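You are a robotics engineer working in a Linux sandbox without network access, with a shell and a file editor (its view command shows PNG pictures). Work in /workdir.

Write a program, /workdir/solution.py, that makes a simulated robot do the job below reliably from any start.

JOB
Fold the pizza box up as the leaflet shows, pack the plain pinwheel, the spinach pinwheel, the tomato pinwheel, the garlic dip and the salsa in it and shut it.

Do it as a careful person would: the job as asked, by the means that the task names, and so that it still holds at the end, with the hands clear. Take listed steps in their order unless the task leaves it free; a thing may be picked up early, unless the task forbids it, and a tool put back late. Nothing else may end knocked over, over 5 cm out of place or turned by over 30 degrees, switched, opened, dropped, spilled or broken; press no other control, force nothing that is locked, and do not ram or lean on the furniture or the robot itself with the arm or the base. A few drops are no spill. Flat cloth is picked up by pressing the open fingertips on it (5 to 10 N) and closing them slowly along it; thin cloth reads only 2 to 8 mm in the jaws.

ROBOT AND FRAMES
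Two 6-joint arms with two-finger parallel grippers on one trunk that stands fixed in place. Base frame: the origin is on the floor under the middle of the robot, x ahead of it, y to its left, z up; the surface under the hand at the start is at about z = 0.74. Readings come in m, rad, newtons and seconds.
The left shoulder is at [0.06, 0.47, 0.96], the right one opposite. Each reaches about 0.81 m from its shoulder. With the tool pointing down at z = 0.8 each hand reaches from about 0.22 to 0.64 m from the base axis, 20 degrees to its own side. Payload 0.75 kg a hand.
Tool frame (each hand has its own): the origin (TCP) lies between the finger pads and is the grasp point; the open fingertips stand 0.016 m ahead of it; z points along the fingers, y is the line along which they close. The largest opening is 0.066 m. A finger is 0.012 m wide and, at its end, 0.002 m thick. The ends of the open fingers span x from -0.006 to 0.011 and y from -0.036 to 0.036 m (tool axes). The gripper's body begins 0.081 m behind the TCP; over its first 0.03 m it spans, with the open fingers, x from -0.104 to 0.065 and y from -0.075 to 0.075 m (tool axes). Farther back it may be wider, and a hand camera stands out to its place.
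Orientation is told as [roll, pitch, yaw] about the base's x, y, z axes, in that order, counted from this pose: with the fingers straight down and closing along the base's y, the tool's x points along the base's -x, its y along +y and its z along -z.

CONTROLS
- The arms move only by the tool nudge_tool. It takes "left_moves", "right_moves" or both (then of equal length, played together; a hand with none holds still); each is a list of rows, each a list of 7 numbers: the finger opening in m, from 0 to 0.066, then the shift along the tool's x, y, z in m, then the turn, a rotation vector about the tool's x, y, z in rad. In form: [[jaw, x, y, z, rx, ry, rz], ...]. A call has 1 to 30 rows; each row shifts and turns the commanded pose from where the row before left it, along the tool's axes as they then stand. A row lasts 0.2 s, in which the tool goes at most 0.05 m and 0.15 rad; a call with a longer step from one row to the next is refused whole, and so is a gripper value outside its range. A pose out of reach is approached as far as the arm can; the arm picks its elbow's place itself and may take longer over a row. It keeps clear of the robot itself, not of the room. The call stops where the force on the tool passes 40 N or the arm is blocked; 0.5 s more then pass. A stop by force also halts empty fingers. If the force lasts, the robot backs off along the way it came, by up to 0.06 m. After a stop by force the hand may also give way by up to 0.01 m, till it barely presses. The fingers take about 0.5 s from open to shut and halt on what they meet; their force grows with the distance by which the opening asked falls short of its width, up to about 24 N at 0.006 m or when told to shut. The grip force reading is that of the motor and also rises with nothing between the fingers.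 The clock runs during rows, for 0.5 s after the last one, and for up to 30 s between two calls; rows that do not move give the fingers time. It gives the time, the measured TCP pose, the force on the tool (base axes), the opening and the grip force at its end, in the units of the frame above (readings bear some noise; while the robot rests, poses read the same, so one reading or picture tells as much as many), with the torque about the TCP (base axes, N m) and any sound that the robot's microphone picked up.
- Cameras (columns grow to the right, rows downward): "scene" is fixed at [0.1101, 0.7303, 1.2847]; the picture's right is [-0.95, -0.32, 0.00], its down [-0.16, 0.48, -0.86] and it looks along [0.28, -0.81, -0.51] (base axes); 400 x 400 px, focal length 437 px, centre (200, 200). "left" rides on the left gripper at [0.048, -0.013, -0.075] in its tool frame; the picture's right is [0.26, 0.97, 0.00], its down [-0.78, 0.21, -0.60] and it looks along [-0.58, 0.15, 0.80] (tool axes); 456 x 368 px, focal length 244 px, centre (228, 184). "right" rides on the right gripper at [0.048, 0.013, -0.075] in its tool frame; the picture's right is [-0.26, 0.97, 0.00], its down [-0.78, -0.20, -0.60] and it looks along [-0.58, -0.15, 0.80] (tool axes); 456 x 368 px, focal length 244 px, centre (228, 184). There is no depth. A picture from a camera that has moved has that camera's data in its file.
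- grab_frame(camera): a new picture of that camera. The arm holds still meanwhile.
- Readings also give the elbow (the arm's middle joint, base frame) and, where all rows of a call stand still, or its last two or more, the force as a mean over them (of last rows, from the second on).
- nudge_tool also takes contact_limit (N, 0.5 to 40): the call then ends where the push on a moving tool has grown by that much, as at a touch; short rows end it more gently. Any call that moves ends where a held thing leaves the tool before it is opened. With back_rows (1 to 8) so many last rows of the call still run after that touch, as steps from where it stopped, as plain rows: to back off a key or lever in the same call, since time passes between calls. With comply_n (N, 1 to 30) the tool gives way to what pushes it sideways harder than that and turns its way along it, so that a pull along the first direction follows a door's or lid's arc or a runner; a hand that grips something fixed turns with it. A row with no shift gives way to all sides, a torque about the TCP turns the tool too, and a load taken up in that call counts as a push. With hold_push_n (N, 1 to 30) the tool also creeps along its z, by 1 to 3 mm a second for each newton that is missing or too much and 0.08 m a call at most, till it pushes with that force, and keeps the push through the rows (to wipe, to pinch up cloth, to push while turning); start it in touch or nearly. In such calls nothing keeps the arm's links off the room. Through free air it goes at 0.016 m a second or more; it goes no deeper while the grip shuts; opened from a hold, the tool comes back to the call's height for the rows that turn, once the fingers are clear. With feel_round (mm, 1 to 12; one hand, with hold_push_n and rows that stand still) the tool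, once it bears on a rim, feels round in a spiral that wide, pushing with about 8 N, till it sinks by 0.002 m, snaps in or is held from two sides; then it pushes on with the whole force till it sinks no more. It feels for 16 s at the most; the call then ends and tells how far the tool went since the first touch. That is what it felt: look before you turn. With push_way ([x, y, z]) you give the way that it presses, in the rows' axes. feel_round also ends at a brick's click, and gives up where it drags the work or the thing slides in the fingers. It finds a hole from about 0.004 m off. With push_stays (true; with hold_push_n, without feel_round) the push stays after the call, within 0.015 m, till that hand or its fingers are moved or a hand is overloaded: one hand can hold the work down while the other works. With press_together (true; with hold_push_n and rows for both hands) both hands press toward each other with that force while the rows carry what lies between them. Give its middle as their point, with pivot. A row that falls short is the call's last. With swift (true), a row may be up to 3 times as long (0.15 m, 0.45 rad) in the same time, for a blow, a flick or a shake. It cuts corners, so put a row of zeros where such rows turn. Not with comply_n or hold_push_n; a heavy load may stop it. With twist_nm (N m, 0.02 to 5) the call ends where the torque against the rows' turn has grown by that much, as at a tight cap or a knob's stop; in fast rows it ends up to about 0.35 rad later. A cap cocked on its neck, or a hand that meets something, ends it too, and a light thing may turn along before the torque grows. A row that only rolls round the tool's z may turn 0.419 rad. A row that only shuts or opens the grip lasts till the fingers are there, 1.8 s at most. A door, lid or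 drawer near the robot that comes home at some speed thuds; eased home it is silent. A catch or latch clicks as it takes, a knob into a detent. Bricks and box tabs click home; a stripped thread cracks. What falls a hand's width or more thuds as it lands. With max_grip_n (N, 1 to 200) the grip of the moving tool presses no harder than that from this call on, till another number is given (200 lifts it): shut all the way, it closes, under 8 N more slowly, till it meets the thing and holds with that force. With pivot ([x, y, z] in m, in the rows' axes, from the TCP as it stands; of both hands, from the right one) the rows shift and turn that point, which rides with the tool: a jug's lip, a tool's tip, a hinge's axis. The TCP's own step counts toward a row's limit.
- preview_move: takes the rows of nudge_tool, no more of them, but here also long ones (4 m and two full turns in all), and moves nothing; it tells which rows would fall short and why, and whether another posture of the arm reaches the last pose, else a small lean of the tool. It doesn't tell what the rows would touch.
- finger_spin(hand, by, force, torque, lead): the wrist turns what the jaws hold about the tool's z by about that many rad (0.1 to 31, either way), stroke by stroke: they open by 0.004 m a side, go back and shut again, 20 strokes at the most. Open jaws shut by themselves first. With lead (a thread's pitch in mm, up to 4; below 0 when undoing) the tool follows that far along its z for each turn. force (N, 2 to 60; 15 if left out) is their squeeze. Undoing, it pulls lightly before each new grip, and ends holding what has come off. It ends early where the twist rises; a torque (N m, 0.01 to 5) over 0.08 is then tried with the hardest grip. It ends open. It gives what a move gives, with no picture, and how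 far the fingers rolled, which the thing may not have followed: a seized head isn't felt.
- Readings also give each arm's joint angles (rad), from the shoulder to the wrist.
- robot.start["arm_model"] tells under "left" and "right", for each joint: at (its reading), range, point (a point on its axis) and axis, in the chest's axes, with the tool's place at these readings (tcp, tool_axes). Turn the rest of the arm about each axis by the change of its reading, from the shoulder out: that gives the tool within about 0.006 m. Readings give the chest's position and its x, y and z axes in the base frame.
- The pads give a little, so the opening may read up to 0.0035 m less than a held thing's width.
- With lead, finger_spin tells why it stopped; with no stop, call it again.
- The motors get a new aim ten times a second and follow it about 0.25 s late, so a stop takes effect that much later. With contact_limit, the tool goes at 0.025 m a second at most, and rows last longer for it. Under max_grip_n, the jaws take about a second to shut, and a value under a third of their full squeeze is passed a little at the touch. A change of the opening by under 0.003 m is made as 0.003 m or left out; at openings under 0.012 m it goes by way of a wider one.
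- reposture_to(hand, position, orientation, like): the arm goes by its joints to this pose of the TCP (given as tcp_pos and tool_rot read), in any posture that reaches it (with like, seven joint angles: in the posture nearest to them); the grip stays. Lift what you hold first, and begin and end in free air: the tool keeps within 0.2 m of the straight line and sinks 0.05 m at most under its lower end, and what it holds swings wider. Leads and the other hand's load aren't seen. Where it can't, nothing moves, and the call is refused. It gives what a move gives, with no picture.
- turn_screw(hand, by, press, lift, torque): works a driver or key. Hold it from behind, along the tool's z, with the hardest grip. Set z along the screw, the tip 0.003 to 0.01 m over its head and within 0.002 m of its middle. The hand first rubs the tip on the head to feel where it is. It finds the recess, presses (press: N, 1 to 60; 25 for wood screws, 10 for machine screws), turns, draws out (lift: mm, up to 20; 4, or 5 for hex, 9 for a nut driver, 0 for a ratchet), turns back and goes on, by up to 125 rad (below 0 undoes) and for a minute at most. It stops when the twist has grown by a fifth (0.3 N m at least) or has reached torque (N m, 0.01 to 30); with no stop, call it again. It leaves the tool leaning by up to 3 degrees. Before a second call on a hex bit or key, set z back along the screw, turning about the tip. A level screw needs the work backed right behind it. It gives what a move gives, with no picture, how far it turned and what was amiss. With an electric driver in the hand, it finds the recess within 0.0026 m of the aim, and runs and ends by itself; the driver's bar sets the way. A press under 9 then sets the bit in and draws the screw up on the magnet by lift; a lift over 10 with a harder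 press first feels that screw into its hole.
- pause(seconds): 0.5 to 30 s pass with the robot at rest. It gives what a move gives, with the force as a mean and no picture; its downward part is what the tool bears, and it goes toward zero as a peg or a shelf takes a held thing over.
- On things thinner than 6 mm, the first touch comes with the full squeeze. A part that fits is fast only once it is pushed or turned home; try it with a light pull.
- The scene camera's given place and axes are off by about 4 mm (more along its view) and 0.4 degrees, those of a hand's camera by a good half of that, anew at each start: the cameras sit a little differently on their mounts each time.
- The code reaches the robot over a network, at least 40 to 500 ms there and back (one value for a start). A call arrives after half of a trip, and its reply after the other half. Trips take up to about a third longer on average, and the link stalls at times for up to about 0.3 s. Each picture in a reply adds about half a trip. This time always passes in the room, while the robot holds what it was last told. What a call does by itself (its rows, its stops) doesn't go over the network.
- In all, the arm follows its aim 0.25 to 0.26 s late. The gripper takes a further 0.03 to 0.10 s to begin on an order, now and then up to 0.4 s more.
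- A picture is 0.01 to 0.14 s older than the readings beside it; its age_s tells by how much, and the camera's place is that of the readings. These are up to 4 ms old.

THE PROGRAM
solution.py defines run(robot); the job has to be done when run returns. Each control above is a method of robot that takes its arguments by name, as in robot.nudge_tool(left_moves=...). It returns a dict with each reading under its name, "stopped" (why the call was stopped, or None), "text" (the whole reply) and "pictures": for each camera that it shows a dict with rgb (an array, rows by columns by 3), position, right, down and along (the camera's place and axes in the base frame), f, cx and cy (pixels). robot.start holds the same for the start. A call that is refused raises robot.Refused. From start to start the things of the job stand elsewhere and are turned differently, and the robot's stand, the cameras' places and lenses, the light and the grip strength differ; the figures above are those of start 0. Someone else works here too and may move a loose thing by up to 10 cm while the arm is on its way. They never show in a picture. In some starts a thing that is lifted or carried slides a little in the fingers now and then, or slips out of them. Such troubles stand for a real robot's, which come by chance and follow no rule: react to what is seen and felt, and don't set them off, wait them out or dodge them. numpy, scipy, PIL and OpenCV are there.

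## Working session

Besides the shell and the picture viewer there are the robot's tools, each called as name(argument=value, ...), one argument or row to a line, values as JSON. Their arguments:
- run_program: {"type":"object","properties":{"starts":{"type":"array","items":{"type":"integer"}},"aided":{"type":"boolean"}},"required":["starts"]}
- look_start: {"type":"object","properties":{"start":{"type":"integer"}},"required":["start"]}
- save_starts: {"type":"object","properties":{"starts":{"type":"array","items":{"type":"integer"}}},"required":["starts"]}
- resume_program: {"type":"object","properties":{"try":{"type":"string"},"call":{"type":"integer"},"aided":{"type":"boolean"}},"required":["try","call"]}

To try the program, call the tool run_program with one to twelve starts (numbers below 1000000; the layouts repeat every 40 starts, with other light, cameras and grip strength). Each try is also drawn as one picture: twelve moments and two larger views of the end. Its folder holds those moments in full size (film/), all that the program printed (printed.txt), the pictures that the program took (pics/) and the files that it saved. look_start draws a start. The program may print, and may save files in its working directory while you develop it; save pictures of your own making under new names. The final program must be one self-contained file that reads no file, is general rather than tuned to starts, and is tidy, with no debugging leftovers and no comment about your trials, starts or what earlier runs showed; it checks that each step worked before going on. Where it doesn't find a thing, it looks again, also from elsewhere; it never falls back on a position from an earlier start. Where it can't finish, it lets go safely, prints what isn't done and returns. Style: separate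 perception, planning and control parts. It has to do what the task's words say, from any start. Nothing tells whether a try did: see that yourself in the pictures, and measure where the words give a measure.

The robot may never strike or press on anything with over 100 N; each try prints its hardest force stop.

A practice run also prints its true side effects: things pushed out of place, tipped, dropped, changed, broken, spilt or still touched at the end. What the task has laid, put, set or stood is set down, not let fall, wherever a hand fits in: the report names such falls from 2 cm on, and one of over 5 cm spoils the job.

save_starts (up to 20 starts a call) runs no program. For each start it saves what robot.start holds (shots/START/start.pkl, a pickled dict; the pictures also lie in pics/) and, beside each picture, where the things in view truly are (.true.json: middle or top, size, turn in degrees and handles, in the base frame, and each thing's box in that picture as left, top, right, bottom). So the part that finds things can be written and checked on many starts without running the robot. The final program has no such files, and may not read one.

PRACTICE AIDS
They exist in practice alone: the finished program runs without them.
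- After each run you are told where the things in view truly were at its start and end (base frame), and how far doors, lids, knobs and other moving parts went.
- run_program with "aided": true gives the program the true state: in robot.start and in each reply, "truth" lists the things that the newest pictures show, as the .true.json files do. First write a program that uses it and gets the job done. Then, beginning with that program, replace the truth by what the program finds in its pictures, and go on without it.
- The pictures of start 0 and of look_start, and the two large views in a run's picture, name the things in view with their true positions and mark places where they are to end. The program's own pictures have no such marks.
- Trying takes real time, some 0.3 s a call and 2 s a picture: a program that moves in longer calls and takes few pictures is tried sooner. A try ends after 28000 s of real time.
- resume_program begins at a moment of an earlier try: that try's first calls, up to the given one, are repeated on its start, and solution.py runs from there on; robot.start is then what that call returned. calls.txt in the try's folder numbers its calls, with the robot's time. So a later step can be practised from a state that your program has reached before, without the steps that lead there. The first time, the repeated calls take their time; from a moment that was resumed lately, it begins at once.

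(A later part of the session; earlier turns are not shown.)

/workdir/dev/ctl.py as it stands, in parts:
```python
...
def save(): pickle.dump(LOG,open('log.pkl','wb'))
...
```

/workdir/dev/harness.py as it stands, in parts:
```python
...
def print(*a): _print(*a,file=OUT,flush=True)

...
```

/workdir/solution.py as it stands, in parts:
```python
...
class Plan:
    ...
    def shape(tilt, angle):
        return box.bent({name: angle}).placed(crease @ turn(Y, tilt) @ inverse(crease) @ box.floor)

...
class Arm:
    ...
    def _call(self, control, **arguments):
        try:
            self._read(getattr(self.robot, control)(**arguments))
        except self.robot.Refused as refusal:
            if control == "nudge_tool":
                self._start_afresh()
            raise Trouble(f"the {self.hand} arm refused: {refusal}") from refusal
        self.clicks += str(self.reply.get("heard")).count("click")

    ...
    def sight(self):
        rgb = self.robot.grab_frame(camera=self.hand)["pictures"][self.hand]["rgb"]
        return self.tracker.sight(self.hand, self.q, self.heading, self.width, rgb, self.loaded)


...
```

```bash
cd /workdir; cat src/c_plan3.py; cat src/e_work.py
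```

```text
# ---- the ways in which each action may be done, the best first -------------------------

FLIPS = (1, -1)
ALONG_WALL = (0, -35, 35, -65, 65)


def lifting(name):
    return Action([partial(edge_lift, name, flip, along) for along in ((0,) if "ear" in name else ALONG_WALL) for flip in FLIPS])


def squeezing(name):
    return Action([partial(squeeze_up, name, flip, along) for along in ALONG_WALL for flip in FLIPS])


def pinching(grasps, course, holds=(), push=FREE):
    return Action([partial(handling, grasp, course, push=push) for grasp in grasps], holds)


def slanting_ear_grasps(side):
    s = SIDES[side]
    return [Grasp(side + " back ear", 40, 4 * s, flip, skew * s, SCOOP) for skew in (12, 3, 22) for flip in FLIPS]


def wall_grasps(name, angle=None, out=27, aside=55, askew=18):
    return [Grasp(name, out, along, flip, skew, angle)
            for skew in (0, -askew, askew) for along in (0, -aside, aside) for flip in FLIPS]


def floor_holds():
    """The left hand keeps the box in place."""
    return [partial(hold_down, "left", (u, v, CARD / 2), lean, heading, OPEN) for u, v, lean, heading in (
        (0, 10, 32, 100), (0, 20, 38, 115), (-30, 38, 32, 90), (40, 36, 37, 98), (-25, 20, 38, 112), (45, 22, 39, 112))]


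def tilting(side):
    """A slanting ear serves as a handle to give its side a first bend."""
    return pinching(slanting_ear_grasps(side), partial(bend, {side + " side": 50}))


def overbending(name):
    return pinching(wall_grasps(name, 84, 33), partial(bend, {name: 146}))


def overbending_wing(wing, held=True):
    return pinching(wall_grasps(wing, 84, 24, 30, 10), partial(wing_bend, wing), floor_holds() if held else ())


def rolling(ear):
    up = SIDES[ear.split()[0]] * (1 if "back" in ear else -1)
    return pinching([Grasp(ear, 36, 4 * up, flip, skew * up) for skew in (90, 78, 102) for flip in FLIPS],
                    partial(bend, {ear: 150}), floor_holds() if "back" in ear else ())


def tipping_forward():
    grasps = [Grasp(side + " side", 30, -along * SIDES[side], flip, -skew * SIDES[side])
              for side in ("near", "far") for skew in (35, 45) for along in (65, 35) for flip in FLIPS]
    holds = [partial(hold_down, "left", (0, 135, CARD / 2), lean, heading, 14) for lean in (30, 37) for heading in (100, 120)]
    return pinching(grasps, partial(tip, "front wall", 52, 26), holds)


def rolling_over():
    return Action([partial(roll_over, along, flip, skew) for skew in (15, 27) for along in (15, 40) for flip in FLIPS],
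                  [partial(hold_down, "right", (u, -35, CARD / 2), lean, -90, OPEN, newtons=16)
                   for lean in (34, 26) for u in (0, 30)])


def seating_tabs():
    return Action([partial(tab_seat, along, flip, skew)
                   for skew in (0, -15, 15) for along in (0, -35, 35) for flip in FLIPS])


def pressing_wall_top():
    return Action([partial(hold_down, "right", (0, 98, 52), lean, heading, OPEN, newtons=25)
                   for lean in (0, 15) for heading in (-90, 90)])


def pressing_lid():
    return Action([partial(hold_down, "right", (0, v, 49), lean, -90, OPEN, newtons=18)
                   for v in (45, 20) for lean in (10, 22, 32)])


def tipping_back():
    return pinching(wall_grasps("front wall"), partial(tip, "back wall", 84, 29), push=down(7))


def raising_wing(wing):
    s = SIDES[wing.split()[0]]
    return pinching([Grasp(wing, 22, -54 * s, flip, -skew * s) for skew in (65, 78, 90) for flip in FLIPS],
                    partial(bend, {wing: 118}), floor_holds())


def raising_flap():
    return pinching([Grasp("flap", 20, along, flip, skew) for skew in (0, -15, 15) for along in (0, -35, 35) for flip in FLIPS],
                    partial(bend, {"flap": 146}), floor_holds())


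def pushing_lid(shut=False):
    tucks = [partial(flap_tuck, across, lean) for lean in (36, 41) for across in (0, -30)]
    return Action([partial(lid_push, shut, across, skew) for skew in (0, -20, 20) for across in (0, -30, 30)],
                  tucks if shut else floor_holds())


SPOTS = [(39, -30), (-40, -36), (-3, 7), (38, 46), (-40, 48)]
SPARE_SPOTS = [(u, v) for v in range(-56, 57, 14) for u in range(-56, 57, 14)]
PACKING_LEANS = 30, 22, 37, 14, 44


def setting_down(spot, leans=PACKING_LEANS, beside=()):
    return Action([partial(set_down, spot, heading, lean, list(beside)) for lean in leans for heading in (-26, -13, -40, 0, 20)])


def picking_up(foot, lean, beside):
    return Action([partial(pick_up, heading, lean + more, beside, foot) for more in (0, -8, 8, -15, 15)
                   for heading in (-25, 0, 25, -50, 50, -75, 75)])


def toppling(face, others):
    return Action([partial(topple, face, heading, lean, [disc_block(place, 0) for place in others])
                   for lean in PACKING_LEANS for heading in (0, -30, 30)])


def ferrying(room, foot, others, tray, box):
    """How to take up the disc at `foot` and how to set it down on a free spot in the box, at about the same lean."""
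    beside, best, takes = [disc_block(place, 0) for place in others] + rim_blocks(tray), (-3, None, None), {}
    taken = [apply(inverse(box.floor), place)[:2] / MM for place in others]

    def free(spots):
        return [spot for spot in spots if all(np.linalg.norm(spot - place) > 2 * RADIUS + 2 for place in taken)]

    for spots, enough in ((free(SPOTS), 6), (free(SPARE_SPOTS), 0)):
        for spot, lean in itertools.product(spots, PACKING_LEANS):
            if best[0] >= enough:
                break
            spare, put, _ = room.choose(setting_down(spot, [lean], beside), box, best[0])
            if put:
                takes[lean] = takes.get(lean) or room.choose(picking_up(foot, lean, beside), box)
                best = max(best, (min(spare, takes[lean][0]), takes[lean][1], put), key=lambda way: way[0])
    if not best[1]:
        raise Trouble("there is no room for the hand")
    return partial(pick_up, *best[1].args[:-1]), best[2]


def carrying(box, place):
    grasps = wall_grasps("front wall") if box.angles["inner wall"] > 80 else []
    for side in SIDES:
        if box.angles[side + " side"] > 55:
            grasps += wall_grasps(side + " side", max(84, box.angles[side + " side"]))
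        elif box.angles[side + " back ear"] > 12:
            grasps += slanting_ear_grasps(side)
    return pinching(grasps, partial(slide, place))


def dragging(box, place):
    return Action([partial(drag, (u, v, CARD / 2), lean, heading, place)
                   for v in (-90, -170, 0) for u in (0, 50, -50) for lean, heading in ((0, -90), (20, -120))])


class Workplace:
    """Both arms with what is known about the room: goes to places and looks at things."""

    def __init__(self, robot):
        self.tracker = Tracker(robot.start)
        self.arms = {hand: Arm(robot, hand, self.tracker) for hand in SIGN}
        self.left, self.right = self.arms["left"], self.arms["right"]
        self.left.partner, self.right.partner = self.right, self.left
        self.room = Room(self.tracker, self.arms)
        self.tray, self.view, self.alarms = None, None, {}
        self.goods, self.views_of_goods = {}, deque(maxlen=12)

    @property
    def box(self):
        return self.tracker.box

    @property
    def clicks(self):
        return self.left.clicks + self.right.clicks

    def go(self, arm, goal, jaw=OPEN):
        """Through free air to a pose or a posture."""
        q = goal if np.ndim(goal) == 1 else self.tracker.joints_for(arm.hand, goal)
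        if q is None:
            raise Trouble(f"the {arm.hand} hand cannot reach")
        arm.anchor()
        jaw = 0 if arm.loaded else jaw
        if not arm.swing(self.room.route(arm.hand, q, max(jaw, arm.width)), jaw):
            raise Trouble(f"the {arm.hand} arm was stopped on its way")

    def park(self, arm):
        rest = pose(position=(0.29, -0.52 * SIGN[arm.hand], 1.06)) @ DOWN
        if np.linalg.norm((arm.pose - rest)[:3, 3]) > 0.03:
            self.go(arm, rest)

    def look(self, arm, search=0.0):
        sight = arm.sight()
        verdict = self.tracker.correct(sight, search)
        self.view = self.tracker.camera(arm.hand, arm.q, arm.heading), sight.picture
        return verdict

    def look_at(self, arm, target, distances, like=DOWN, spread=30):
        """Takes the nearest of some viewpoints of a place."""
        views = self.room.viewpoints(arm.hand, np.asarray(target), like, distances, spread, 8)
        views = views or self.room.viewpoints(arm.hand, np.asarray(target), like, (0.15, 0.55), 80, 4)
        if not views:
            raise Trouble(f"the {arm.hand} hand finds nowhere to look from")
        self.go(arm, min(views, key=lambda q: travel(q, arm.q)))

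    def find_box(self, arm, within=0.13):
        """Looks for the box from high up, wherever it has got to."""
        for attempt in range(6):
            self.look_at(arm, apply(self.box.floor, (0, self.room.random.uniform(-0.08, 0.05), 0)), (0.34, 0.46),
                         spread=20 + 10 * attempt)
            if self.look(arm, within) == FITS and self.tracker.last.matched > 300:
                return
        raise Trouble("the box is not to be seen")

    def study(self, arm, spots, measures, within, distances=(0.14, 0.3), tries=4, decide=False):
        """Looks at some spots, given as hand poses, till the doubt about some measures is small; to `decide`,
        also till the estimate has no rival. Tells whether the box has been seen to be as estimated."""
        tracker, seen = self.tracker, False

        def drawback(q):
            telling = np.log(tracker.contrast(arm.hand, q) + 200) if decide and tracker.rival else 0
            return np.log(tracker.doubt(measures, arm.hand, q) + within / 2) + 0.25 * travel(q, arm.q) - telling / 2

        for attempt in range(tries):
            views = [q for T in spots for q in self.room.viewpoints(
                arm.hand, T[:3, 3], T, distances, 45 + 10 * attempt, 40 // len(spots))]
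            if not views:
                distances = (distances[0], distances[1] + 0.1)
                continue
            self.go(arm, min(views, key=drawback))
            verdict = self.look(arm)
            if verdict == DIFFERS and self.look(arm, 0.05) != FITS:
                self.find_box(arm)
            seen |= verdict != UNCLEAR
            if verdict == FITS and tracker.doubt(measures) < within and not (decide and tracker.rival):
                break
        return seen

    def check(self, arm, creases):
        """Looks how far some creases are bent."""
        creases = list({**dict.fromkeys(creases), **self.tracker.rival})
        places = [apply(self.box.frame(name), PANELS[name].outline.mean(0)) for name in creases]
        spots = [leaning(arm.hand, place, 15) @ turn(Z, roll) for place in places for roll in (-70, 0, 70)]
        if not self.study(arm, spots, self.tracker.bends(creases), 1.5, tries=5, decide=True):
            raise Trouble("the box is not clearly seen")
        self.tracker.rival = {}

    def box_is_elsewhere(self, arm):
        """Looks whether the box has left its place. An alarm that has just proved false is not raised again."""
        last = self.alarms.pop(arm.hand, None)
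        if self.look(arm) != DIFFERS or last is not None and np.linalg.norm(last - self.box.floor[:3, 3]) < 0.008:
            return False
        self.alarms[arm.hand] = self.box.floor[:3, 3]
        self.tracker.expect(slip=30)
        return True

    def in_box(self, place, edge=72):
        return np.abs(apply(inverse(self.box.floor), place)[:2]).max() < edge * MM

    def _ground(self, place):
        if self.in_box(place, 97):
            return TABLE + CARD * MM
        return TABLE + TRAY_FLOOR * MM * (np.abs(apply(inverse(self.tray), place) / MM) < TRAY / 2)[:2].all()

    def spot(self, middle, within):
        """Notes where the left camera shows goods round a place, and returns their names."""
        self.look(self.left)
        self.views_of_goods.append(self.view)
        camera, picture = self.view
        found = name_discs(find_discs(camera, picture, middle, within), self.goods)
        for name, disc in found.items():
            self.goods[name] = camera.on_level(camera.pixels(disc.top), self._ground(disc.top) + HEIGHT * MM) - Z * HEIGHT * MM
        self.room.things["goods"] = [disc_block(foot, 10) for foot in self.goods.values()]
        return list(found)

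    def lies_at(self, foot):
        """Whether the left camera shows a disc at a place close by."""
        self.look(self.left)
        return any(disc.roundness > 0.5 and np.linalg.norm((disc.top - foot)[:2]) < 0.008
                   for disc in find_discs(*self.view, foot, 0.02))

    def seek(self, name, first):
        """Looks for one of the goods: at a likely place, then all over the tray, at the box and between them."""
        box = self.box.floor[:3, 3]
        quarters = apply(self.tray, TRAY * MM / 4 * np.array([(-1, -1, 0), (1, -1, 0), (1, 1, 0), (-1, 1, 0)]))
        for attempt, place in enumerate([first, first] + [*quarters, (self.tray[:3, 3] + box) / 2, box] * 3):
            place = place + self.room.random.normal(0, 0.005 * attempt, 3) * [1, 1, 0]
            self.look_at(self.left, place, (0.22, 0.34), leaning("left", place, 5), 25 + 2 * attempt)
            if name in self.spot(place, 0.2):
                return
        self.goods.pop(name, None)
        raise Trouble(f"the {name} is not to be seen")

    def others(self, name):
        return [place for other, place in self.goods.items() if other != name]

    def on_edge(self, name):
        """The face of one of the goods, if the latest pictures show it standing on its edge."""
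        places = level_grid((self.tray + self.box.floor)[:3, 3] / 2, 0.26, 4 * MM, RADIUS + 2)
        u, v, _ = apply(inverse(self.box.floor), places).T / MM
        free = (np.maximum(np.abs(u), np.abs(v)) < 80) | (np.abs(u) > 112) | (v > 116)
        for other in self.others(name):
            free &= np.linalg.norm((places - other)[:, :2], axis=1) > 32 * MM
        return find_on_edge(self.views_of_goods, places[free])

    def survey(self):
        """Finds the blank and what stands round it, and learns the errors of both arms on the blank's outline."""
        right, left = self.right, self.left
        for arm in (right, left):
            arm.anchor()
        self.park(left)
        self.find_box(right, 0.2)
        self.room.things["unseen"] = [block(np.eye(4), (500, -900, 740), (900, 900, 1010), 0),
                                      block(np.eye(4), (150, 0, 740), (900, 900, 870), 0)]
        self._learn_arm(right, [(u, v) for u in (-120, 120) for v in (-260, -120, 100)], 3)
        leaflet = self._find(right, find_leaflet, (0.66, -0.2, 0.84), turn(Y, -50) @ DOWN, "leaflet")
        self.room.things["leaflet"] = [block(leaflet, -LEAFLET / 2 * [0, 1, 0], LEAFLET * [0, 0.5, 1] + [150, 0, 0], 14)]
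        self.tracker.lookalikes += faces(leaflet, -LEAFLET / 2 * [0, 1, 0], LEAFLET * [0, 0.5, 1])
        self.room.things["unseen"] = [block(np.eye(4), (150, 0, 740), (900, 900, 870), 0)]
        self._learn_arm(right, [(u, v) for u in (-120, 120) for v in (-260, -120, 100)], 4)
        self.park(right)
        self._learn_arm(left, [(u, 150) for u in (-100, 0, 100)], 3, (0.28, 0.42))
        self.find_tray((0.44, 0.2, TABLE))
        self.look_at(left, (0.43, 0.42, TABLE), (0.36, 0.46))
        self.look(left)
        clutter = [(np.eye(4), (*spots.min(0) / MM, 740), (*spots.max(0) / MM, 855)) for spots in find_clutter(*self.view)]
        self.room.things["clutter"] = [block(frame, low - 50 * Z, high, 10) for frame, low, high in clutter]
        for thing in clutter + [(self.tray, -TRAY / 2 * [0.85, 0.8, 0], TRAY / 2 * [0.85, 0.8, 4])]:
            self.tracker.lookalikes += faces(*thing)
        del self.room.things["unseen"]
        self._learn_arm(left, [(u, 150) for u in (-100, 0, 100)], 4)
        return True

    def find_tray(self, near):
        self.tray = self._find(self.left, find_tray, near, DOWN, "tray")
        self.room.things["tray"] = tray_blocks(self.tray)

    def _learn_arm(self, arm, places, looks, distances=(0.14, 0.36)):
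        spots = [leaning(arm.hand, apply(self.box.floor, np.array([u, v, 0]) * MM), 30) @ turn(X, lean) @ turn(Z, roll)
                 for (u, v), (lean, roll) in zip(itertools.cycle(places), itertools.product((-25, 25), (-100, 0, 100)))]
        misses = np.concatenate([self.tracker.misses(arm.hand, T, "floor") for T in spots])
        joints = np.degrees(np.eye(len(FIRST_SPREAD))[PART[arm.hand, "joints"]])
        self.study(arm, spots, np.r_[misses, joints], 0, distances, looks)

    def _find(self, arm, finder, where, like, name):
        views = []
        for attempt in range(6):
            self.look_at(arm, where + self.room.random.normal(0, 0.02 * attempt, 3) * [1, 1, 0], (0.34, 0.48), like)
            self.look(arm)
            views.append(self.view)
            found = finder(views[-3:]) if len(views) > 1 else None
            if found is not None:
                return found
        raise Trouble(f"the {name} is not to be seen")
```

```bash
cd /workdir; ls runs/092_start1012/pics | grep png | tail -32 | tr '\n' ' '; echo; ls runs/092_start1019/pics | grep png | tail -32 | tr '\n' ' '; echo; sed -n '520,640p' runs/092_start1019/calls.txt | awk '{printf "%s | ", $0} END {print ""}' | sed 's/nudge_tool/N/g; s/grab_frame/G/g; s/ s / /g' | cut -c1-3000
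cat > dev/peek.py <<'E'
import numpy as np
from PIL import Image
def run(robot):
    s=robot.start
    print({k:v for k,v in s.items() if k.split('_')[0] in('left','right') and k.split('_',1)[1] in('tcp_pos','tool_rot','force','width')})
    ims=[]
    for c in ('scene','left','right'):
        r=robot.grab_frame(camera=c); ims.append(r['pictures'][c]['rgb'])
        if c=='scene':
            for t in r.get('truth',[]):
                if 'box' in str(t.get('name')): print(t)
    W=Image.new('RGB',(1312,400)); x=0
    for im in ims: W.paste(Image.fromarray(np.asarray(im).astype('uint8')),(x,0)); x+=im.shape[1]
    W.save('peek.png')
E
cp dev/peek.py solution.py
```

```text
550_right.png 553_left.png 557_right.png 571_right.png 573_right.png 577_left.png 580_right.png 589_right.png 594_right.png 603_right.png 605_right.png 610_right.png 612_right.png 616_left.png 619_right.png 627_right.png 629_right.png 632_left.png 635_right.png 642_right.png 644_right.png 647_left.png 650_right.png 658_right.png 661_left.png 664_right.png 671_right.png 673_right.png 676_left.png 679_right.png 687_right.png 692_right.png 
551_right.png 554_right.png 560_right.png 568_right.png 570_right.png 575_right.png 580_left.png 583_right.png 592_right.png 594_right.png 597_left.png 600_right.png 608_right.png 611_left.png 614_right.png 621_right.png 623_right.png 627_left.png 630_right.png 637_right.png 639_right.png 642_left.png 645_right.png 653_right.png 655_right.png 657_right.png 660_left.png 663_right.png 670_right.png 673_right.png 676_left.png 680_right.png 
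520 1384.6 N | 521 1387.1 N | 522 1387.5 G | 523 1390.5 N | 524 1395.8 N | 525 1396.1 G | 526 1398.5 N | 527 1399.7 N | 528 1406.6 N | 529 1417.3 pause | 530 1421.3 N | 531 1423.2 N | 532 1426.0 N | 533 1431.1 N | 534 1431.4 G | 535 1439.0 N | 536 1439.2 G | 537 1445.7 N | 538 1448.1 N | 539 1448.4 G | 540 1451.5 N | 541 1457.3 N | 542 1457.6 G | 543 1464.0 N | 544 1474.8 pause | 545 1477.8 N | 546 1479.2 N | 547 1482.0 N | 548 1486.3 N | 549 1486.5 G | 550 1492.8 N | 551 1494.6 N | 552 1494.8 G | 553 1498.0 N | 554 1503.2 N | 555 1503.5 G | 556 1508.5 N | 557 1519.2 pause | 558 1522.0 N | 559 1523.5 N | 560 1526.3 N | 561 1529.4 N | 562 1529.6 G | 563 1534.2 N | 564 1534.5 G | 565 1539.5 N | 566 1541.1 N | 567 1541.4 G | 568 1544.5 N | 569 1549.8 N | 570 1550.1 G | 571 1555.1 N | 572 1565.9 pause | 573 1568.7 N | 574 1570.1 N | 575 1572.8 N | 576 1575.4 N | 577 1575.7 G | 578 1580.8 N | 579 1581.1 G | 580 1587.0 N | 581 1588.8 N | 582 1589.1 G | 583 1592.7 N | 584 1597.8 N | 585 1598.0 G | 586 1603.2 N | 587 1613.9 pause | 588 1616.7 N | 589 1618.1 N | 590 1621.0 N | 591 1625.0 N | 592 1625.5 G | 593 1630.8 N | 594 1631.1 G | 595 1634.6 N | 596 1634.9 G | 597 1639.4 N | 598 1641.0 N | 599 1641.3 G | 600 1645.1 N | 601 1650.4 N | 602 1650.7 G | 603 1655.8 N | 604 1666.7 pause | 605 1669.5 N | 606 1670.9 N | 607 1673.7 N | 608 1676.4 N | 609 1676.7 G | 610 1684.5 N | 611 1687.9 N | 612 1688.2 G | 613 1693.9 N | 614 1695.6 N | 615 1695.9 G | 616 1699.2 N | 617 1704.2 N | 618 1704.5 G | 619 1710.0 N | 620 1711.1 N | 621 1712.3 N | 622 1713.6 N | 623 1716.4 N | 624 1717.7 reposture_to | 625 1720.0 reposture_to | 626 1726.9 N | 627 1728.9 N | 628 1733.0 N | 629 1734.3 N | 630 1735.8 N | 631 1740.5 N | 
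```

resume_program(
  try="092_start1012",
  call=560,
  aided=true,
)

```text
start 1012: the program ran to its end; ended at 1472 s after 3 calls; force stops 0; side effects: pizza box is still touched; pizza box lid is still touched; picture: runs/093_start1012/film.png
truly, at the start (base frame, m): pizza box middle [0.426, -0.175, 0.741], turned 173.0 degrees; plain pinwheel middle [0.366, 0.091, 0.754], turned 91.0 degrees; pizza box inside top [0.426, -0.177, 0.743], turned 173.0 degrees; spinach pinwheel middle [0.451, 0.092, 0.754], turned 161.0 degrees; tomato pinwheel middle [0.536, 0.094, 0.754], turned -129.0 degrees; garlic dip middle [0.405, 0.174, 0.754], turned -89.0 degrees; salsa middle [0.495, 0.175, 0.754], turned -89.0 degrees; black serving tray middle [0.451, 0.133, 0.746], turned -89.0 degrees; pizza box right side middle [0.306, -0.159, 0.741], turned to 0.0 degrees (shut 90.0, open 0.0); pizza box right front ear middle [0.323, -0.033, 0.741], turned to -0.0 degrees (shut 90.0, open 0.0); pizza box front wall middle [0.442, -0.05, 0.741], turned to -0.0 degrees (shut 90.0, open 0.0); pizza box wall top middle [0.446, -0.022, 0.741], turned to -0.0 degrees (shut 90.0, open 0.0); pizza box inner wall middle [0.45, 0.005, 0.741], turned to 0.0 degrees (shut 90.0, open 0.0); pizza box right back ear middle [0.29, -0.284, 0.741], turned to 0.0 degrees (shut 90.0, open 0.0); small orange t-shirt middle [0.472, 0.418, 0.772], its own corners (two of the hem, then the upper outer ends) [[0.551, 0.423, 0.741], [0.479, 0.415, 0.741], [0.422, 0.517, 0.741], [0.527, 0.342, 0.741]], the middle of its top edge [0.388, 0.441, 0.745], 20% lying open; pizza box back wall middle [0.41, -0.3, 0.741], turned to -0.0 degrees (shut 90.0, open 0.0)
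truly, at the end (base frame, m): pizza box middle [0.376, -0.097, 0.741], turned -173.0 degrees; plain pinwheel middle [0.363, 0.099, 0.754], turned 89.0 degrees; pizza box inside top [0.377, -0.099, 0.743], turned -173.0 degrees; spinach pinwheel middle [0.448, 0.098, 0.754], turned 159.0 degrees; tomato pinwheel middle [0.533, 0.097, 0.754], turned -132.0 degrees; garlic dip middle [0.405, 0.181, 0.754], turned -91.0 degrees; salsa middle [0.495, 0.18, 0.754], turned -92.0 degrees; pizza box lid middle [0.387, -0.181, 0.864], turned to 68.0 degrees (shut 90.0, open 0.0); pizza box right side middle [0.28, -0.109, 0.766], turned to 89.0 degrees (shut 90.0, open 0.0); pizza box front wall middle [0.364, 0.004, 0.766], turned to 89.4 degrees (shut 90.0, open 0.0); pizza box wall top middle [0.365, 0.001, 0.791], turned to 88.9 degrees (shut 90.0, open 0.0); pizza box back wall middle [0.39, -0.213, 0.761], turned to 51.4 degrees (shut 90.0, open 0.0); pizza box left side middle [0.473, -0.085, 0.766], turned to 89.1 degrees (shut 90.0, open 0.0); pizza box right lid wing middle [0.291, -0.174, 0.857], turned to 85.1 degrees (shut 90.0, open 0.0); pizza box left lid wing middle [0.477, -0.152, 0.857], turned to 85.1 degrees (shut 90.0, open 0.0); pizza box right back ear middle [0.314, -0.19, 0.766], turned to 118.7 degrees (shut 90.0, open 0.0)
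truly, parts that move: pizza box right side turns from 90 (shut) to 0 (open) degrees: 0 at the start, -0.1 to 141.2 on the way, 89 at the end; pizza box right front ear turns from 90 (shut) to 0 (open) degrees: -0 at the start, -10.8 to 146.8 on the way, 89.6 at the end; pizza box front wall turns from 90 (shut) to 0 (open) degrees: -0 at the start, -0 to 92.6 on the way, 89.4 at the end; pizza box wall top turns from 90 (shut) to 0 (open) degrees: -0 at the start, -0 to 96.6 on the way, 88.9 at the end; pizza box inner wall turns from 90 (shut) to 0 (open) degrees: 0 at the start, 0 to 101.7 on the way, 90.2 at the end; pizza box right back ear turns from 90 (shut) to 0 (open) degrees: 0 at the start, -13 to 134.6 on the way, 118.7 at the end; pizza box back wall turns from 90 (shut) to 0 (open) degrees: -0 at the start, -7.4 to 51.4 on the way, 51.4 at the end; pizza box left side turns from 90 (shut) to 0 (open) degrees: 0 at the start, -0.1 to 142.5 on the way, 89.1 at the end
{'left_tcp_pos': [0.3705, -0.0916, 0.7613], 'left_tool_rot': [0.019, -0.506, -1.379], 'left_force': [-0.8, 2.7, 27.9], 'left_width': 0.0659, 'right_tcp_pos': [0.3819, -0.2076, 0.8498], 'right_tool_rot': [-0.054, -0.66, 1.652], 'right_force': [-1.0, -15.2, 4.2], 'right_width': 0.0499}
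{'name': 'pizza box', 'centre': [0.376, -0.097, 0.741], 'size': [0.193, 0.203, 0.003], 'yaw': -173.0, 'tilt': 0, 'foot_top_z': [0.74, 0.743]}
{'name': 'pizza box inside', 'top': [0.377, -0.099, 0.743], 'size': [0.166, 0.166], 'yaw': -173.0}
{'name': 'pizza box lid', 'centre': [0.387, -0.181, 0.864], 'moves': 'turns', 'axis': [-0.99, -0.12, 0.0], 'pivot': [0.392, -0.228, 0.78], 'now': 68.1, 'shut_open': [90.0, 0.0]}
{'name': 'pizza box inner wall', 'centre': [0.365, -0.003, 0.767], 'handles': [[0.365, -0.003, 0.75]], 'moves': 'turns', 'axis': [0.99, 0.12, 0.0], 'pivot': [0.365, -0.002, 0.791], 'now': 90.2, 'shut_open': [90.0, 0.0]}
{'name': 'pizza box right side', 'centre': [0.28, -0.109, 0.766], 'moves': 'turns', 'axis': [-0.12, 0.99, 0.0], 'pivot': [0.281, -0.109, 0.741], 'now': 89.0, 'shut_open': [90.0, 0.0]}
{'name': 'pizza box front wall', 'centre': [0.364, 0.004, 0.766], 'moves': 'turns', 'axis': [0.99, 0.12, 0.0], 'pivot': [0.364, 0.004, 0.741], 'now': 89.4, 'shut_open': [90.0, 0.0]}
{'name': 'pizza box wall top', 'centre': [0.365, 0.001, 0.791], 'moves': 'turns', 'axis': [0.99, 0.12, 0.0], 'pivot': [0.364, 0.004, 0.79], 'now': 88.9, 'shut_open': [90.0, 0.0]}
{'name': 'pizza box back wall', 'centre': [0.39, -0.213, 0.761], 'moves': 'turns', 'axis': [-0.99, -0.12, 0.0], 'pivot': [0.389, -0.198, 0.741], 'now': 51.2, 'shut_open': [90.0, 0.0]}
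{'name': 'pizza box left side', 'centre': [0.473, -0.085, 0.766], 'moves': 'turns', 'axis': [0.12, -0.99, 0.0], 'pivot': [0.472, -0.086, 0.741], 'now': 89.1, 'shut_open': [90.0, 0.0]}
{'name': 'pizza box right lid wing', 'centre': [0.291, -0.174, 0.857], 'handles': [[0.288, -0.157, 0.86]], 'moves': 'turns', 'axis': [0.06, -0.49, -0.87], 'pivot': [0.295, -0.192, 0.864], 'now': 85.1, 'shut_open': [90.0, 0.0]}
{'name': 'pizza box left lid wing', 'centre': [0.477, -0.152, 0.857], 'handles': [[0.476, -0.134, 0.86]], 'moves': 'turns', 'axis': [-0.06, 0.49, 0.87], 'pivot': [0.478, -0.17, 0.864], 'now': 85.2, 'shut_open': [90.0, 0.0]}
```

View /workdir/runs/093_start1012/peek.png

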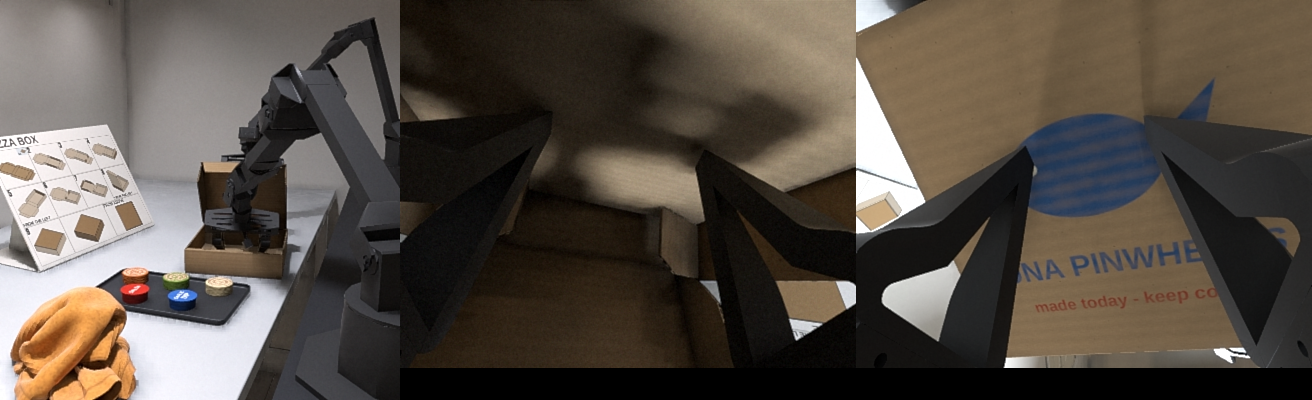

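```bash
cd /workdir; sed -n 60,175p src/a_model.py; cat src/d_arm.py
```

```text
def blend(A, B, k):
    return pose(A[:3, :3] @ spin(k * rotation_vector(A[:3, :3].T @ B[:3, :3])),
                A[:3, 3] + k * (B[:3, 3] - A[:3, 3]))


def apart(A, B):
    """How far two poses are from each other, with a turn counted as the way of a point 0.15 m out."""
    return np.hypot(np.linalg.norm((A - B)[:3, 3]), 0.15 * np.linalg.norm(rotation_vector(inverse(A) @ B)))


def steps(first, last, most):
    """Values from just after `first` to `last`, at most `most` apart."""
    return np.linspace(first, last, max(1, int(np.ceil(abs(last - first) / most))) + 1)[1:]


# ---- the arms ------------------------------------------------------------------------

SIGN = {"left": -1, "right": 1}
OTHER = {"left": "right", "right": "left"}
SHOULDER = {"left": np.array([0.06, 0.47, 0.96]), "right": np.array([0.06, -0.47, 0.96])}
UPPER_ARM, FOREARM, HAND = np.array([0.05955, 0.0, 0.3]), 0.3, 0.2157
JOINT_RANGE = np.array([[-3.05, -1.815, 0.035, -3.05, -1.83, -3.05], [3.05, 1.222, 3.107, 3.05, 2.2, 3.05]])
WRIST_TO_TOOL = np.array([[0, 0, 1], [0, 1, 0], [-1, 0, 0.0]])
DOWN = pose(np.diag([-1.0, 1.0, -1.0]))
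TIP_TO_TCP = shift(z=-16)
OPEN = 66.0
PLATFORM = np.array([(-200, -620, 770), (160, 620, 830)])     # two corners of what both arms stand on


def read_pose(reply, hand):
    """A hand's pose as the robot reads it."""
    turned = Rotation.from_euler("xyz", reply[hand + "_tool_rot"]).as_matrix()
    return pose(turned, reply[hand + "_tcp_pos"]) @ DOWN @ inverse(TIP_TO_TCP)


def arm_chain(hand, q):
    """The hand's pose, the joints' axes and a point on each axis."""
    s, shoulder = SIGN[hand], SHOULDER[hand]
    waist = spin(Z * s * q[0])
    elbow = shoulder + waist @ spin(Y * q[1]) @ UPPER_ARM
    fore = waist @ spin(Y * (q[1] + q[2] - np.pi / 2))
    wrist = elbow + fore[:, 0] * FOREARM
    rolled = fore @ spin(X * s * q[3])
    last = rolled @ spin(Y * q[4]) @ spin(X * s * q[5])
    axes = np.array([s * Z, waist[:, 1], waist[:, 1], s * fore[:, 0], rolled[:, 1], s * last[:, 0]])
    points = np.array([shoulder, shoulder, elbow, elbow, wrist, wrist])
    return pose(last @ WRIST_TO_TOOL, wrist + last[:, 0] * HAND), axes, points


def arm_joints(hand, T, like=None):
    """The joint angles for a hand pose, elbow up; None if it is too far.
    With `like`, the wrist takes the posture nearest to those angles."""
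    s = SIGN[hand]
    w = T[:3, 3] - T[:3, 2] * HAND - SHOULDER[hand]
    upper, far = np.linalg.norm(UPPER_ARM), np.linalg.norm(w)
    if not 0.02 < far < upper + FOREARM - 1e-4:
        return None
    yaw, bend = np.arctan2(w[1], w[0]), np.arctan2(UPPER_ARM[0], UPPER_ARM[2])
    lift = np.arccos((upper ** 2 + far ** 2 - FOREARM ** 2) / (2 * upper * far))
    q1 = np.pi / 2 - np.arcsin(w[2] / far) - lift - bend
    q2 = np.pi + bend - np.arccos((upper ** 2 + FOREARM ** 2 - far ** 2) / (2 * upper * FOREARM))
    M = (spin(Z * yaw) @ spin(Y * (q1 + q2 - np.pi / 2))).T @ T[:3, :3] @ WRIST_TO_TOOL.T
    q = np.array([s * yaw, q1, q2, s * np.arctan2(M[1, 0], -M[2, 0]),
                  np.arccos(np.clip(M[0, 0], -1, 1)), s * np.arctan2(M[0, 1], M[0, 2])])
    if like is None:
        return q
    both = [like + (p - like + np.pi) % (2 * np.pi) - np.pi for p in (q, other_wrist(q))]
    return min(both, key=lambda p: np.abs(p - like).sum())


def other_wrist(q):
    """The same hand pose with the forearm rolled half a turn."""
    return (q * [1, 1, 1, 1, -1, 1] + [0, 0, 0, np.pi, 0, np.pi] + np.pi) % (2 * np.pi) - np.pi


def joint_margin(q):
    return min((q - JOINT_RANGE[0]).min(), (JOINT_RANGE[1] - q).min())


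def gravity_torques(hand, q):
    T, axes, points = arm_chain(hand, q)
    torque = np.zeros(6)
    for mass, centre, joints in ((0.8, (points[1] + points[2]) / 2, 2), (0.6, (points[2] + points[4]) / 2, 4),
                                 (0.8, points[4] + T[:3, 2] * 0.08, 6)):
        lever = centre - points[:joints]
        torque[:joints] += 9.81 * mass * (axes[:joints, 1] * lever[:, 0] - axes[:joints, 0] * lever[:, 1])
    return torque


# ---- the box -------------------------------------------------------------------------
# The blank's own frame lies in the middle of the floor, halfway through the card:
# u points to the far side, v to the front wall.

CARD = 2.6
SIDES = {"far": 1, "near": -1}
WINGS = "far wing", "near wing"


class Panel:
    """A stiff piece of the blank. Its frame sits on its crease: x runs out over the panel,
    y along the crease, and z out of the face that ends up inside the box."""

    def __init__(self, parent, crease, heading, outline):
        self.parent = parent
        self.flat = shift(*crease) @ turn(Z, heading)
        self.outline = apply(inverse(self.flat), np.c_[outline, np.zeros(len(outline))] * MM)
        x, y = self.outline[:, 0], self.outline[:, 1]
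        if (x * np.roll(y, -1) - y * np.roll(x, -1)).sum() < 0:
            self.outline = self.outline[::-1]
        self.length = x.max() / MM


def _panels():
    def both(half):
        return half + [(-u, v) for u, v in half[::-1]]



# ======================================================================================
# CONTROL
# ======================================================================================

STIFFNESS = np.array([43, 265, 227, 10.4, 37, 10.4])     # of the joints' servos, N m per rad
ROW_SHIFT, ROW_TURN, ROWS = 0.049, 0.148, 30


def servo_lag(hand, q):
    """How far the joints come to rest off their command: by their load, and either way by friction."""
    load = gravity_torques(hand, q)
    sag = np.array([-0.6, 0, 0, 1, 1.3, -1.3]) + load * [0, 3.2, 3, 16, 12, 0]
    friction = np.array([6, 3, 8.5, 3, 3, 6]) + np.abs(load) * [0, 1.6, 0, 0, 0, 0]
    return sag * 1e-3, friction * 1e-3


class Arm:
    """Moves one hand along true poses, making up for the servos' lag and the readings' errors."""

    def __init__(self, robot, hand, tracker):
        self.robot, self.hand, self.tracker, self.clicks = robot, hand, tracker, 0
        self._read(robot.start)
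        self._start_afresh()
        self.jaw, self.loaded, self.partner = min(OPEN, self.width), False, None

    def _read(self, reply):
        self.reply = reply
        rough = np.delete(reply[self.hand + "_joint angles"], 2)
        fine = arm_joints(self.hand, read_pose(reply, self.hand), rough)
        self.q = fine if fine is not None and np.abs(fine - rough).max() < 0.004 else rough
        self.width = reply[self.hand + "_width"] / MM
        self.squeeze = reply[self.hand + "_gripper_force"]

    def _call(self, control, **arguments):
        try:
            self._read(getattr(self.robot, control)(**arguments))
        except self.robot.Refused as refusal:
            if control == "nudge_tool":
                self._start_afresh()
            raise Trouble(f"the {self.hand} arm refused: {refusal}") from refusal
        self.clicks += str(self.reply.get("heard")).count("click")

    def _start_afresh(self):
        self.aim_q, self.heading, self.push = self.q, np.zeros(6), FREE
        self.trim, self.anchored = np.zeros(6), False
        self.command = arm_chain(self.hand, self.q - servo_lag(self.hand, self.q)[0])[0] @ TIP_TO_TCP

    def _carry_on(self, reply):
        """A stop of the other hand has reset this one's command too, so it takes up its push again."""
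        q, jaw, push = self.aim_q, self.jaw, self.push * (0.75 if f"({self.hand} hand)" in reply["stopped"] else 1)
        self._read(reply)
        self._start_afresh()
        for _ in range(3 if push.any() else 0):
            self._call("nudge_tool", **{self.hand + "_moves": self._rows_to(q, jaw, push)})
            if not self.reply["stopped"]:
                break
            self.partner._read(self.reply)
            self.partner._start_afresh()
            self._start_afresh()

    @property
    def pose(self):
        return self.tracker.hand_pose(self.hand, self.q)

    @property
    def aim(self):
        return self.tracker.hand_pose(self.hand, self.aim_q)

    def _rows_to(self, q, jaw, push):
        self.heading = np.clip(self.heading + (q - self.aim_q) / 0.001, -1, 1)
        self.aim_q, self.jaw, self.push = q, jaw, push
        T, axes, points = arm_chain(self.hand, q)
        sag, friction = servo_lag(self.hand, q)
        torques = np.cross(axes, T[:3, 3] - points) @ push[0] + axes @ np.cross(T[:3, 1], push[1]) * MM
        lead = torques / STIFFNESS + friction * self.heading - sag + self.trim
        target = arm_chain(self.hand, q + lead)[0] @ TIP_TO_TCP
        whole = inverse(self.command) @ target
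        count = np.ceil(max(np.linalg.norm(whole[:3, 3]) / ROW_SHIFT,
                            np.linalg.norm(rotation_vector(whole)) / ROW_TURN, 1e-9))
        rows = []
        for left in range(int(count), 0, -1):
            step = blend(np.eye(4), inverse(self.command) @ target, 1 / left)
            rows.append([float(v) for v in (np.clip(jaw, 0, OPEN) * MM, *step[:3, 3], *rotation_vector(step))])
            self.command = self.command @ step
        self.command = target
        return rows

    def _play(self, marks, **options):
        """Goes through marks of (joints, jaw, push); True if it got to the last one."""
        done, rows, stops = 0, [], 0
        while done < len(marks) or rows:
            while done < len(marks) and len(rows) < ROWS:
                rows += [(done, row) for row in self._rows_to(*marks[done])]
                done += 1
            batch, rows = rows[:ROWS], rows[ROWS:]
            self._call("nudge_tool", **{self.hand + "_moves": [row for _, row in batch]}, **options)
            why = self.reply["stopped"]
            if why or any("out of reach" in key for key in self.reply):
                self._start_afresh()
                if why:
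                    self.partner._carry_on(self.reply)
                row, stops = re.search(r"row (\d+)", why or ""), stops + 1
                if not row or stops > 12 or "left the tool" not in why and f"({self.partner.hand} hand)" not in why:
                    return False
                done, rows = batch[min(int(row[1]), len(batch)) - 1][0], []
        return True

    def follow(self, way, pace=1.0, **options):
        """Goes straight from each step's pose to the next; `pace` 1 is 0.1 m or 25 degrees a second."""
        marks, start = [(self.aim_q, self.jaw, self.push)], self.aim
        for step in way:
            q, jaw, push = marks[-1]
            whole = inverse(start) @ step.pose
            length = max(np.linalg.norm(whole[:3, 3]) / 0.02, np.linalg.norm(rotation_vector(whole)) / 0.087)
            for k in steps(0, 1, pace / max(length, 1e-6)):
                q = self.tracker.joints_for(self.hand, blend(start, step.pose, k), q)
                if q is None:
                    raise Trouble(f"the {self.hand} hand cannot reach")
                marks.append((q, jaw if step.jaw is None else jaw + k * (step.jaw - jaw),
                              push + k * (step.push - push)))
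            start = step.pose
        return self._play(marks[1:], **options)

    def move(self, target=None, jaw=None, push=FREE, **options):
        return self.follow([Step(self.aim if target is None else target, jaw, push)], **options)

    def swing(self, postures, jaw=None):
        """Goes through free air by the joints, from each posture to the next."""
        marks, start = [], self.aim_q
        self.trim = np.zeros(6)
        for posture in postures:
            travel = np.abs(posture - start) @ [0.5, 0.5, 0.4, 0.2, 0.2, 0]
            for k in steps(0, 1, min(0.045 / max(travel, 1e-6), 0.11 / max(np.abs(posture - start).max(), 1e-6))):
                marks.append((start + k * (posture - start), self.jaw if jaw is None else jaw, FREE))
            start = posture
        arrived = self._play(marks)
        self.anchored &= np.linalg.norm((self.pose - self.aim)[:3, 3]) < 0.012
        self.anchor()
        return arrived

    def anchor(self):
        """In free air, gives the robot an absolute command, from which the rows can then be counted."""
        if self.anchored:
            return
        with suppress(Trouble):
            self._call("reposture_to", hand=self.hand, position=self.command[:3, 3].tolist(),
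                       orientation=Rotation.from_matrix((self.command @ DOWN)[:3, :3]).as_euler("xyz").tolist(),
                       like=list(self.reply[self.hand + "_joint angles"]))
            self.anchored = True

    def settle(self, within=1.0):
        """In free air, coaxes the joints to their aims till the hand is that many millimetres off at most."""
        for _ in range(4):
            off = inverse(self.aim) @ self.pose
            if np.linalg.norm(off[:3, 3]) < within * MM and np.linalg.norm(rotation_vector(off)) < within * 0.008:
                return
            short = self.aim_q - self.q
            behind = np.abs(short) > 0.0008
            self.trim += np.where(behind & (short * self.heading > 0.5 * np.abs(short)), 0.8 * short, 0)
            self.heading = np.where(behind, np.sign(short), self.heading)
            self._play([(self.aim_q, self.jaw, FREE)])

    def insist(self, way, most):
        """Goes step by step, and adds the push that it takes to get to each, up to `most` newtons.
        Tells how far it has fallen short of the last one, in millimetres."""
        extra = short = np.zeros(3)
        for step in way:
            if not self.follow([step._replace(push=step.push + pushing(extra))]):
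                raise Trouble(f"the {self.hand} hand was stopped")
            T, axes, points = arm_chain(self.hand, self.q)
            levers, short = np.cross(axes, T[:3, 3] - points), (self.aim - self.pose)[:3, 3]
            extra = extra + 0.6 * np.linalg.solve(levers.T @ (levers / STIFFNESS[:, None]), short)
            extra *= min(1, most / np.linalg.norm(extra))
        return short / MM

    def relent(self):
        """Takes out of a push what the joints' friction adds to its reading, which would bring on a force stop."""
        meant = np.linalg.norm(self.push[0])
        excess = np.linalg.norm(self.reply[self.hand + "_force"]) - meant - 7
        if meant and excess > 1:
            self.move(push=self.push * max(0.5, 1 - excess / meant))

    def grip(self, force=200, jaw=0.0):
        return self.move(jaw=jaw, push=self.push, max_grip_n=force)

    def wait(self, seconds):
        self._call("pause", seconds=seconds)

    def sight(self):
        rgb = self.robot.grab_frame(camera=self.hand)["pictures"][self.hand]["rgb"]
        return self.tracker.sight(self.hand, self.q, self.heading, self.width, rgb, self.loaded)
```

```bash
cd /workdir; sed -n 175,246p src/a_model.py; python3 - <<'E'
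from PIL import Image
d='/workdir/runs/092_start1012/pics/'
fs=['571_right','589_right','594_right','603_right','610_right','612_right','616_left','619_right','627_right']
W=Image.new('RGB',(456*3,368*3))
for i,f in enumerate(fs): W.paste(Image.open(d+f+'.png').convert('RGB'),((i%3)*456,(i//3)*368))
W.save('/workdir/tmp/a.png')
E
```

```text
    panels = {
        "floor": Panel(None, (0, 0), 0, both([(96.5, -101.6), (96.5, 101.6)])),
        "front wall": Panel("floor", (0, 101.6), 90, both([(98, 101.6), (98, 150.5)])),
        "wall top": Panel("front wall", (0, 150.5), 90, both([(96, 150.5), (96, 157.4)])),
        "inner wall": Panel("wall top", (0, 157.4), 90, both(
            [(94.5, 157.4), (92, 203), (71, 203), (68, 206), (37, 206), (34, 203)])),
        "back wall": Panel("floor", (0, -101.6), -90, both([(96.5, -101.6), (96.5, -150.8)])),
        "lid": Panel("back wall", (0, -150.8), -90, both([(92.2, -150.8), (92.2, -343.5)])),
        "flap": Panel("lid", (0, -343.5), -90, both([(86, -343.5), (75, -383.5)])),
    }
    for side, s in SIDES.items():
        def sided(points):
            return [(s * u, v) for u, v in points]

        panels[side + " side"] = Panel("floor", (s * 96.5, 0), 90 - 90 * s, sided(
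            [(96.5, -98.2), (145.5, -98.2), (145.5, 98.2), (96.5, 98.2)]))
        panels[side + " front ear"] = Panel(side + " side", (s * 122, 98.2), 90, sided(
            [(100, 98.2), (143.5, 98.2), (143.5, 138), (134, 156.4), (100, 156.4)]))
        panels[side + " back ear"] = Panel(side + " side", (s * 122, -98.2), -90, sided(
            [(100, -98.2), (143.5, -98.2), (143.5, -138), (134, -156.4), (100, -156.4)]))
        panels[side + " wing"] = Panel("lid", (s * 92.2, -250), 90 - 90 * s, sided(
            [(92.2, -157), (103.5, -161.5), (114, -171.5), (122.3, -185), (131.1, -201), (131.1, -322), (92.2, -337)]))
    return panels


PANELS = _panels()
CREASES = list(PANELS)[1:]
HINGES = {name: inverse(PANELS[PANELS[name].parent].flat) @ PANELS[name].flat for name in CREASES}


def lineage(name):
    """A panel and the panels that carry it."""
    return [name] + lineage(PANELS[name].parent) if name else []


class Box:
    """The place of the box's floor and the angles of its creases."""

    def __init__(self, floor, angles):
        self.floor, self.angles, self._frames = floor, dict(angles), {"floor": floor}

    def bent(self, angles):
        return Box(self.floor, {**self.angles, **angles})

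    def placed(self, floor):
        return Box(floor, self.angles)

    def frame(self, name):
        if name not in self._frames:
            self._frames[name] = self.crease(name) @ turn(Y, -self.angles[name])
        return self._frames[name]

    def frames(self):
        return {name: self.frame(name) for name in PANELS}

    def crease(self, name):
        """The frame that a panel would have if it lay flat with the one that carries it."""
        return self.frame(PANELS[name].parent) @ HINGES[name]


def on_table(x, y, yaw):
    return pose(spin(Z * yaw), (x, y, TABLE + CARD * MM / 2))


# ---- the other things ----------------------------------------------------------------

LEAFLET_LEAN, LEAFLET = turn(Y, 28.6), np.array([0, 415, 301])
TRAY, TRAY_FLOOR, TRAY_RIM = np.array([270, 170, 12]), 4, 9
GOODS = "plain pinwheel", "spinach pinwheel", "tomato pinwheel", "garlic dip", "salsa"
RADIUS, HEIGHT = 24.8, 20      # each of them is such a disc
HELD = np.array([3.5, 0, -6])  # the place in the hand's frame where the pads hold one
```

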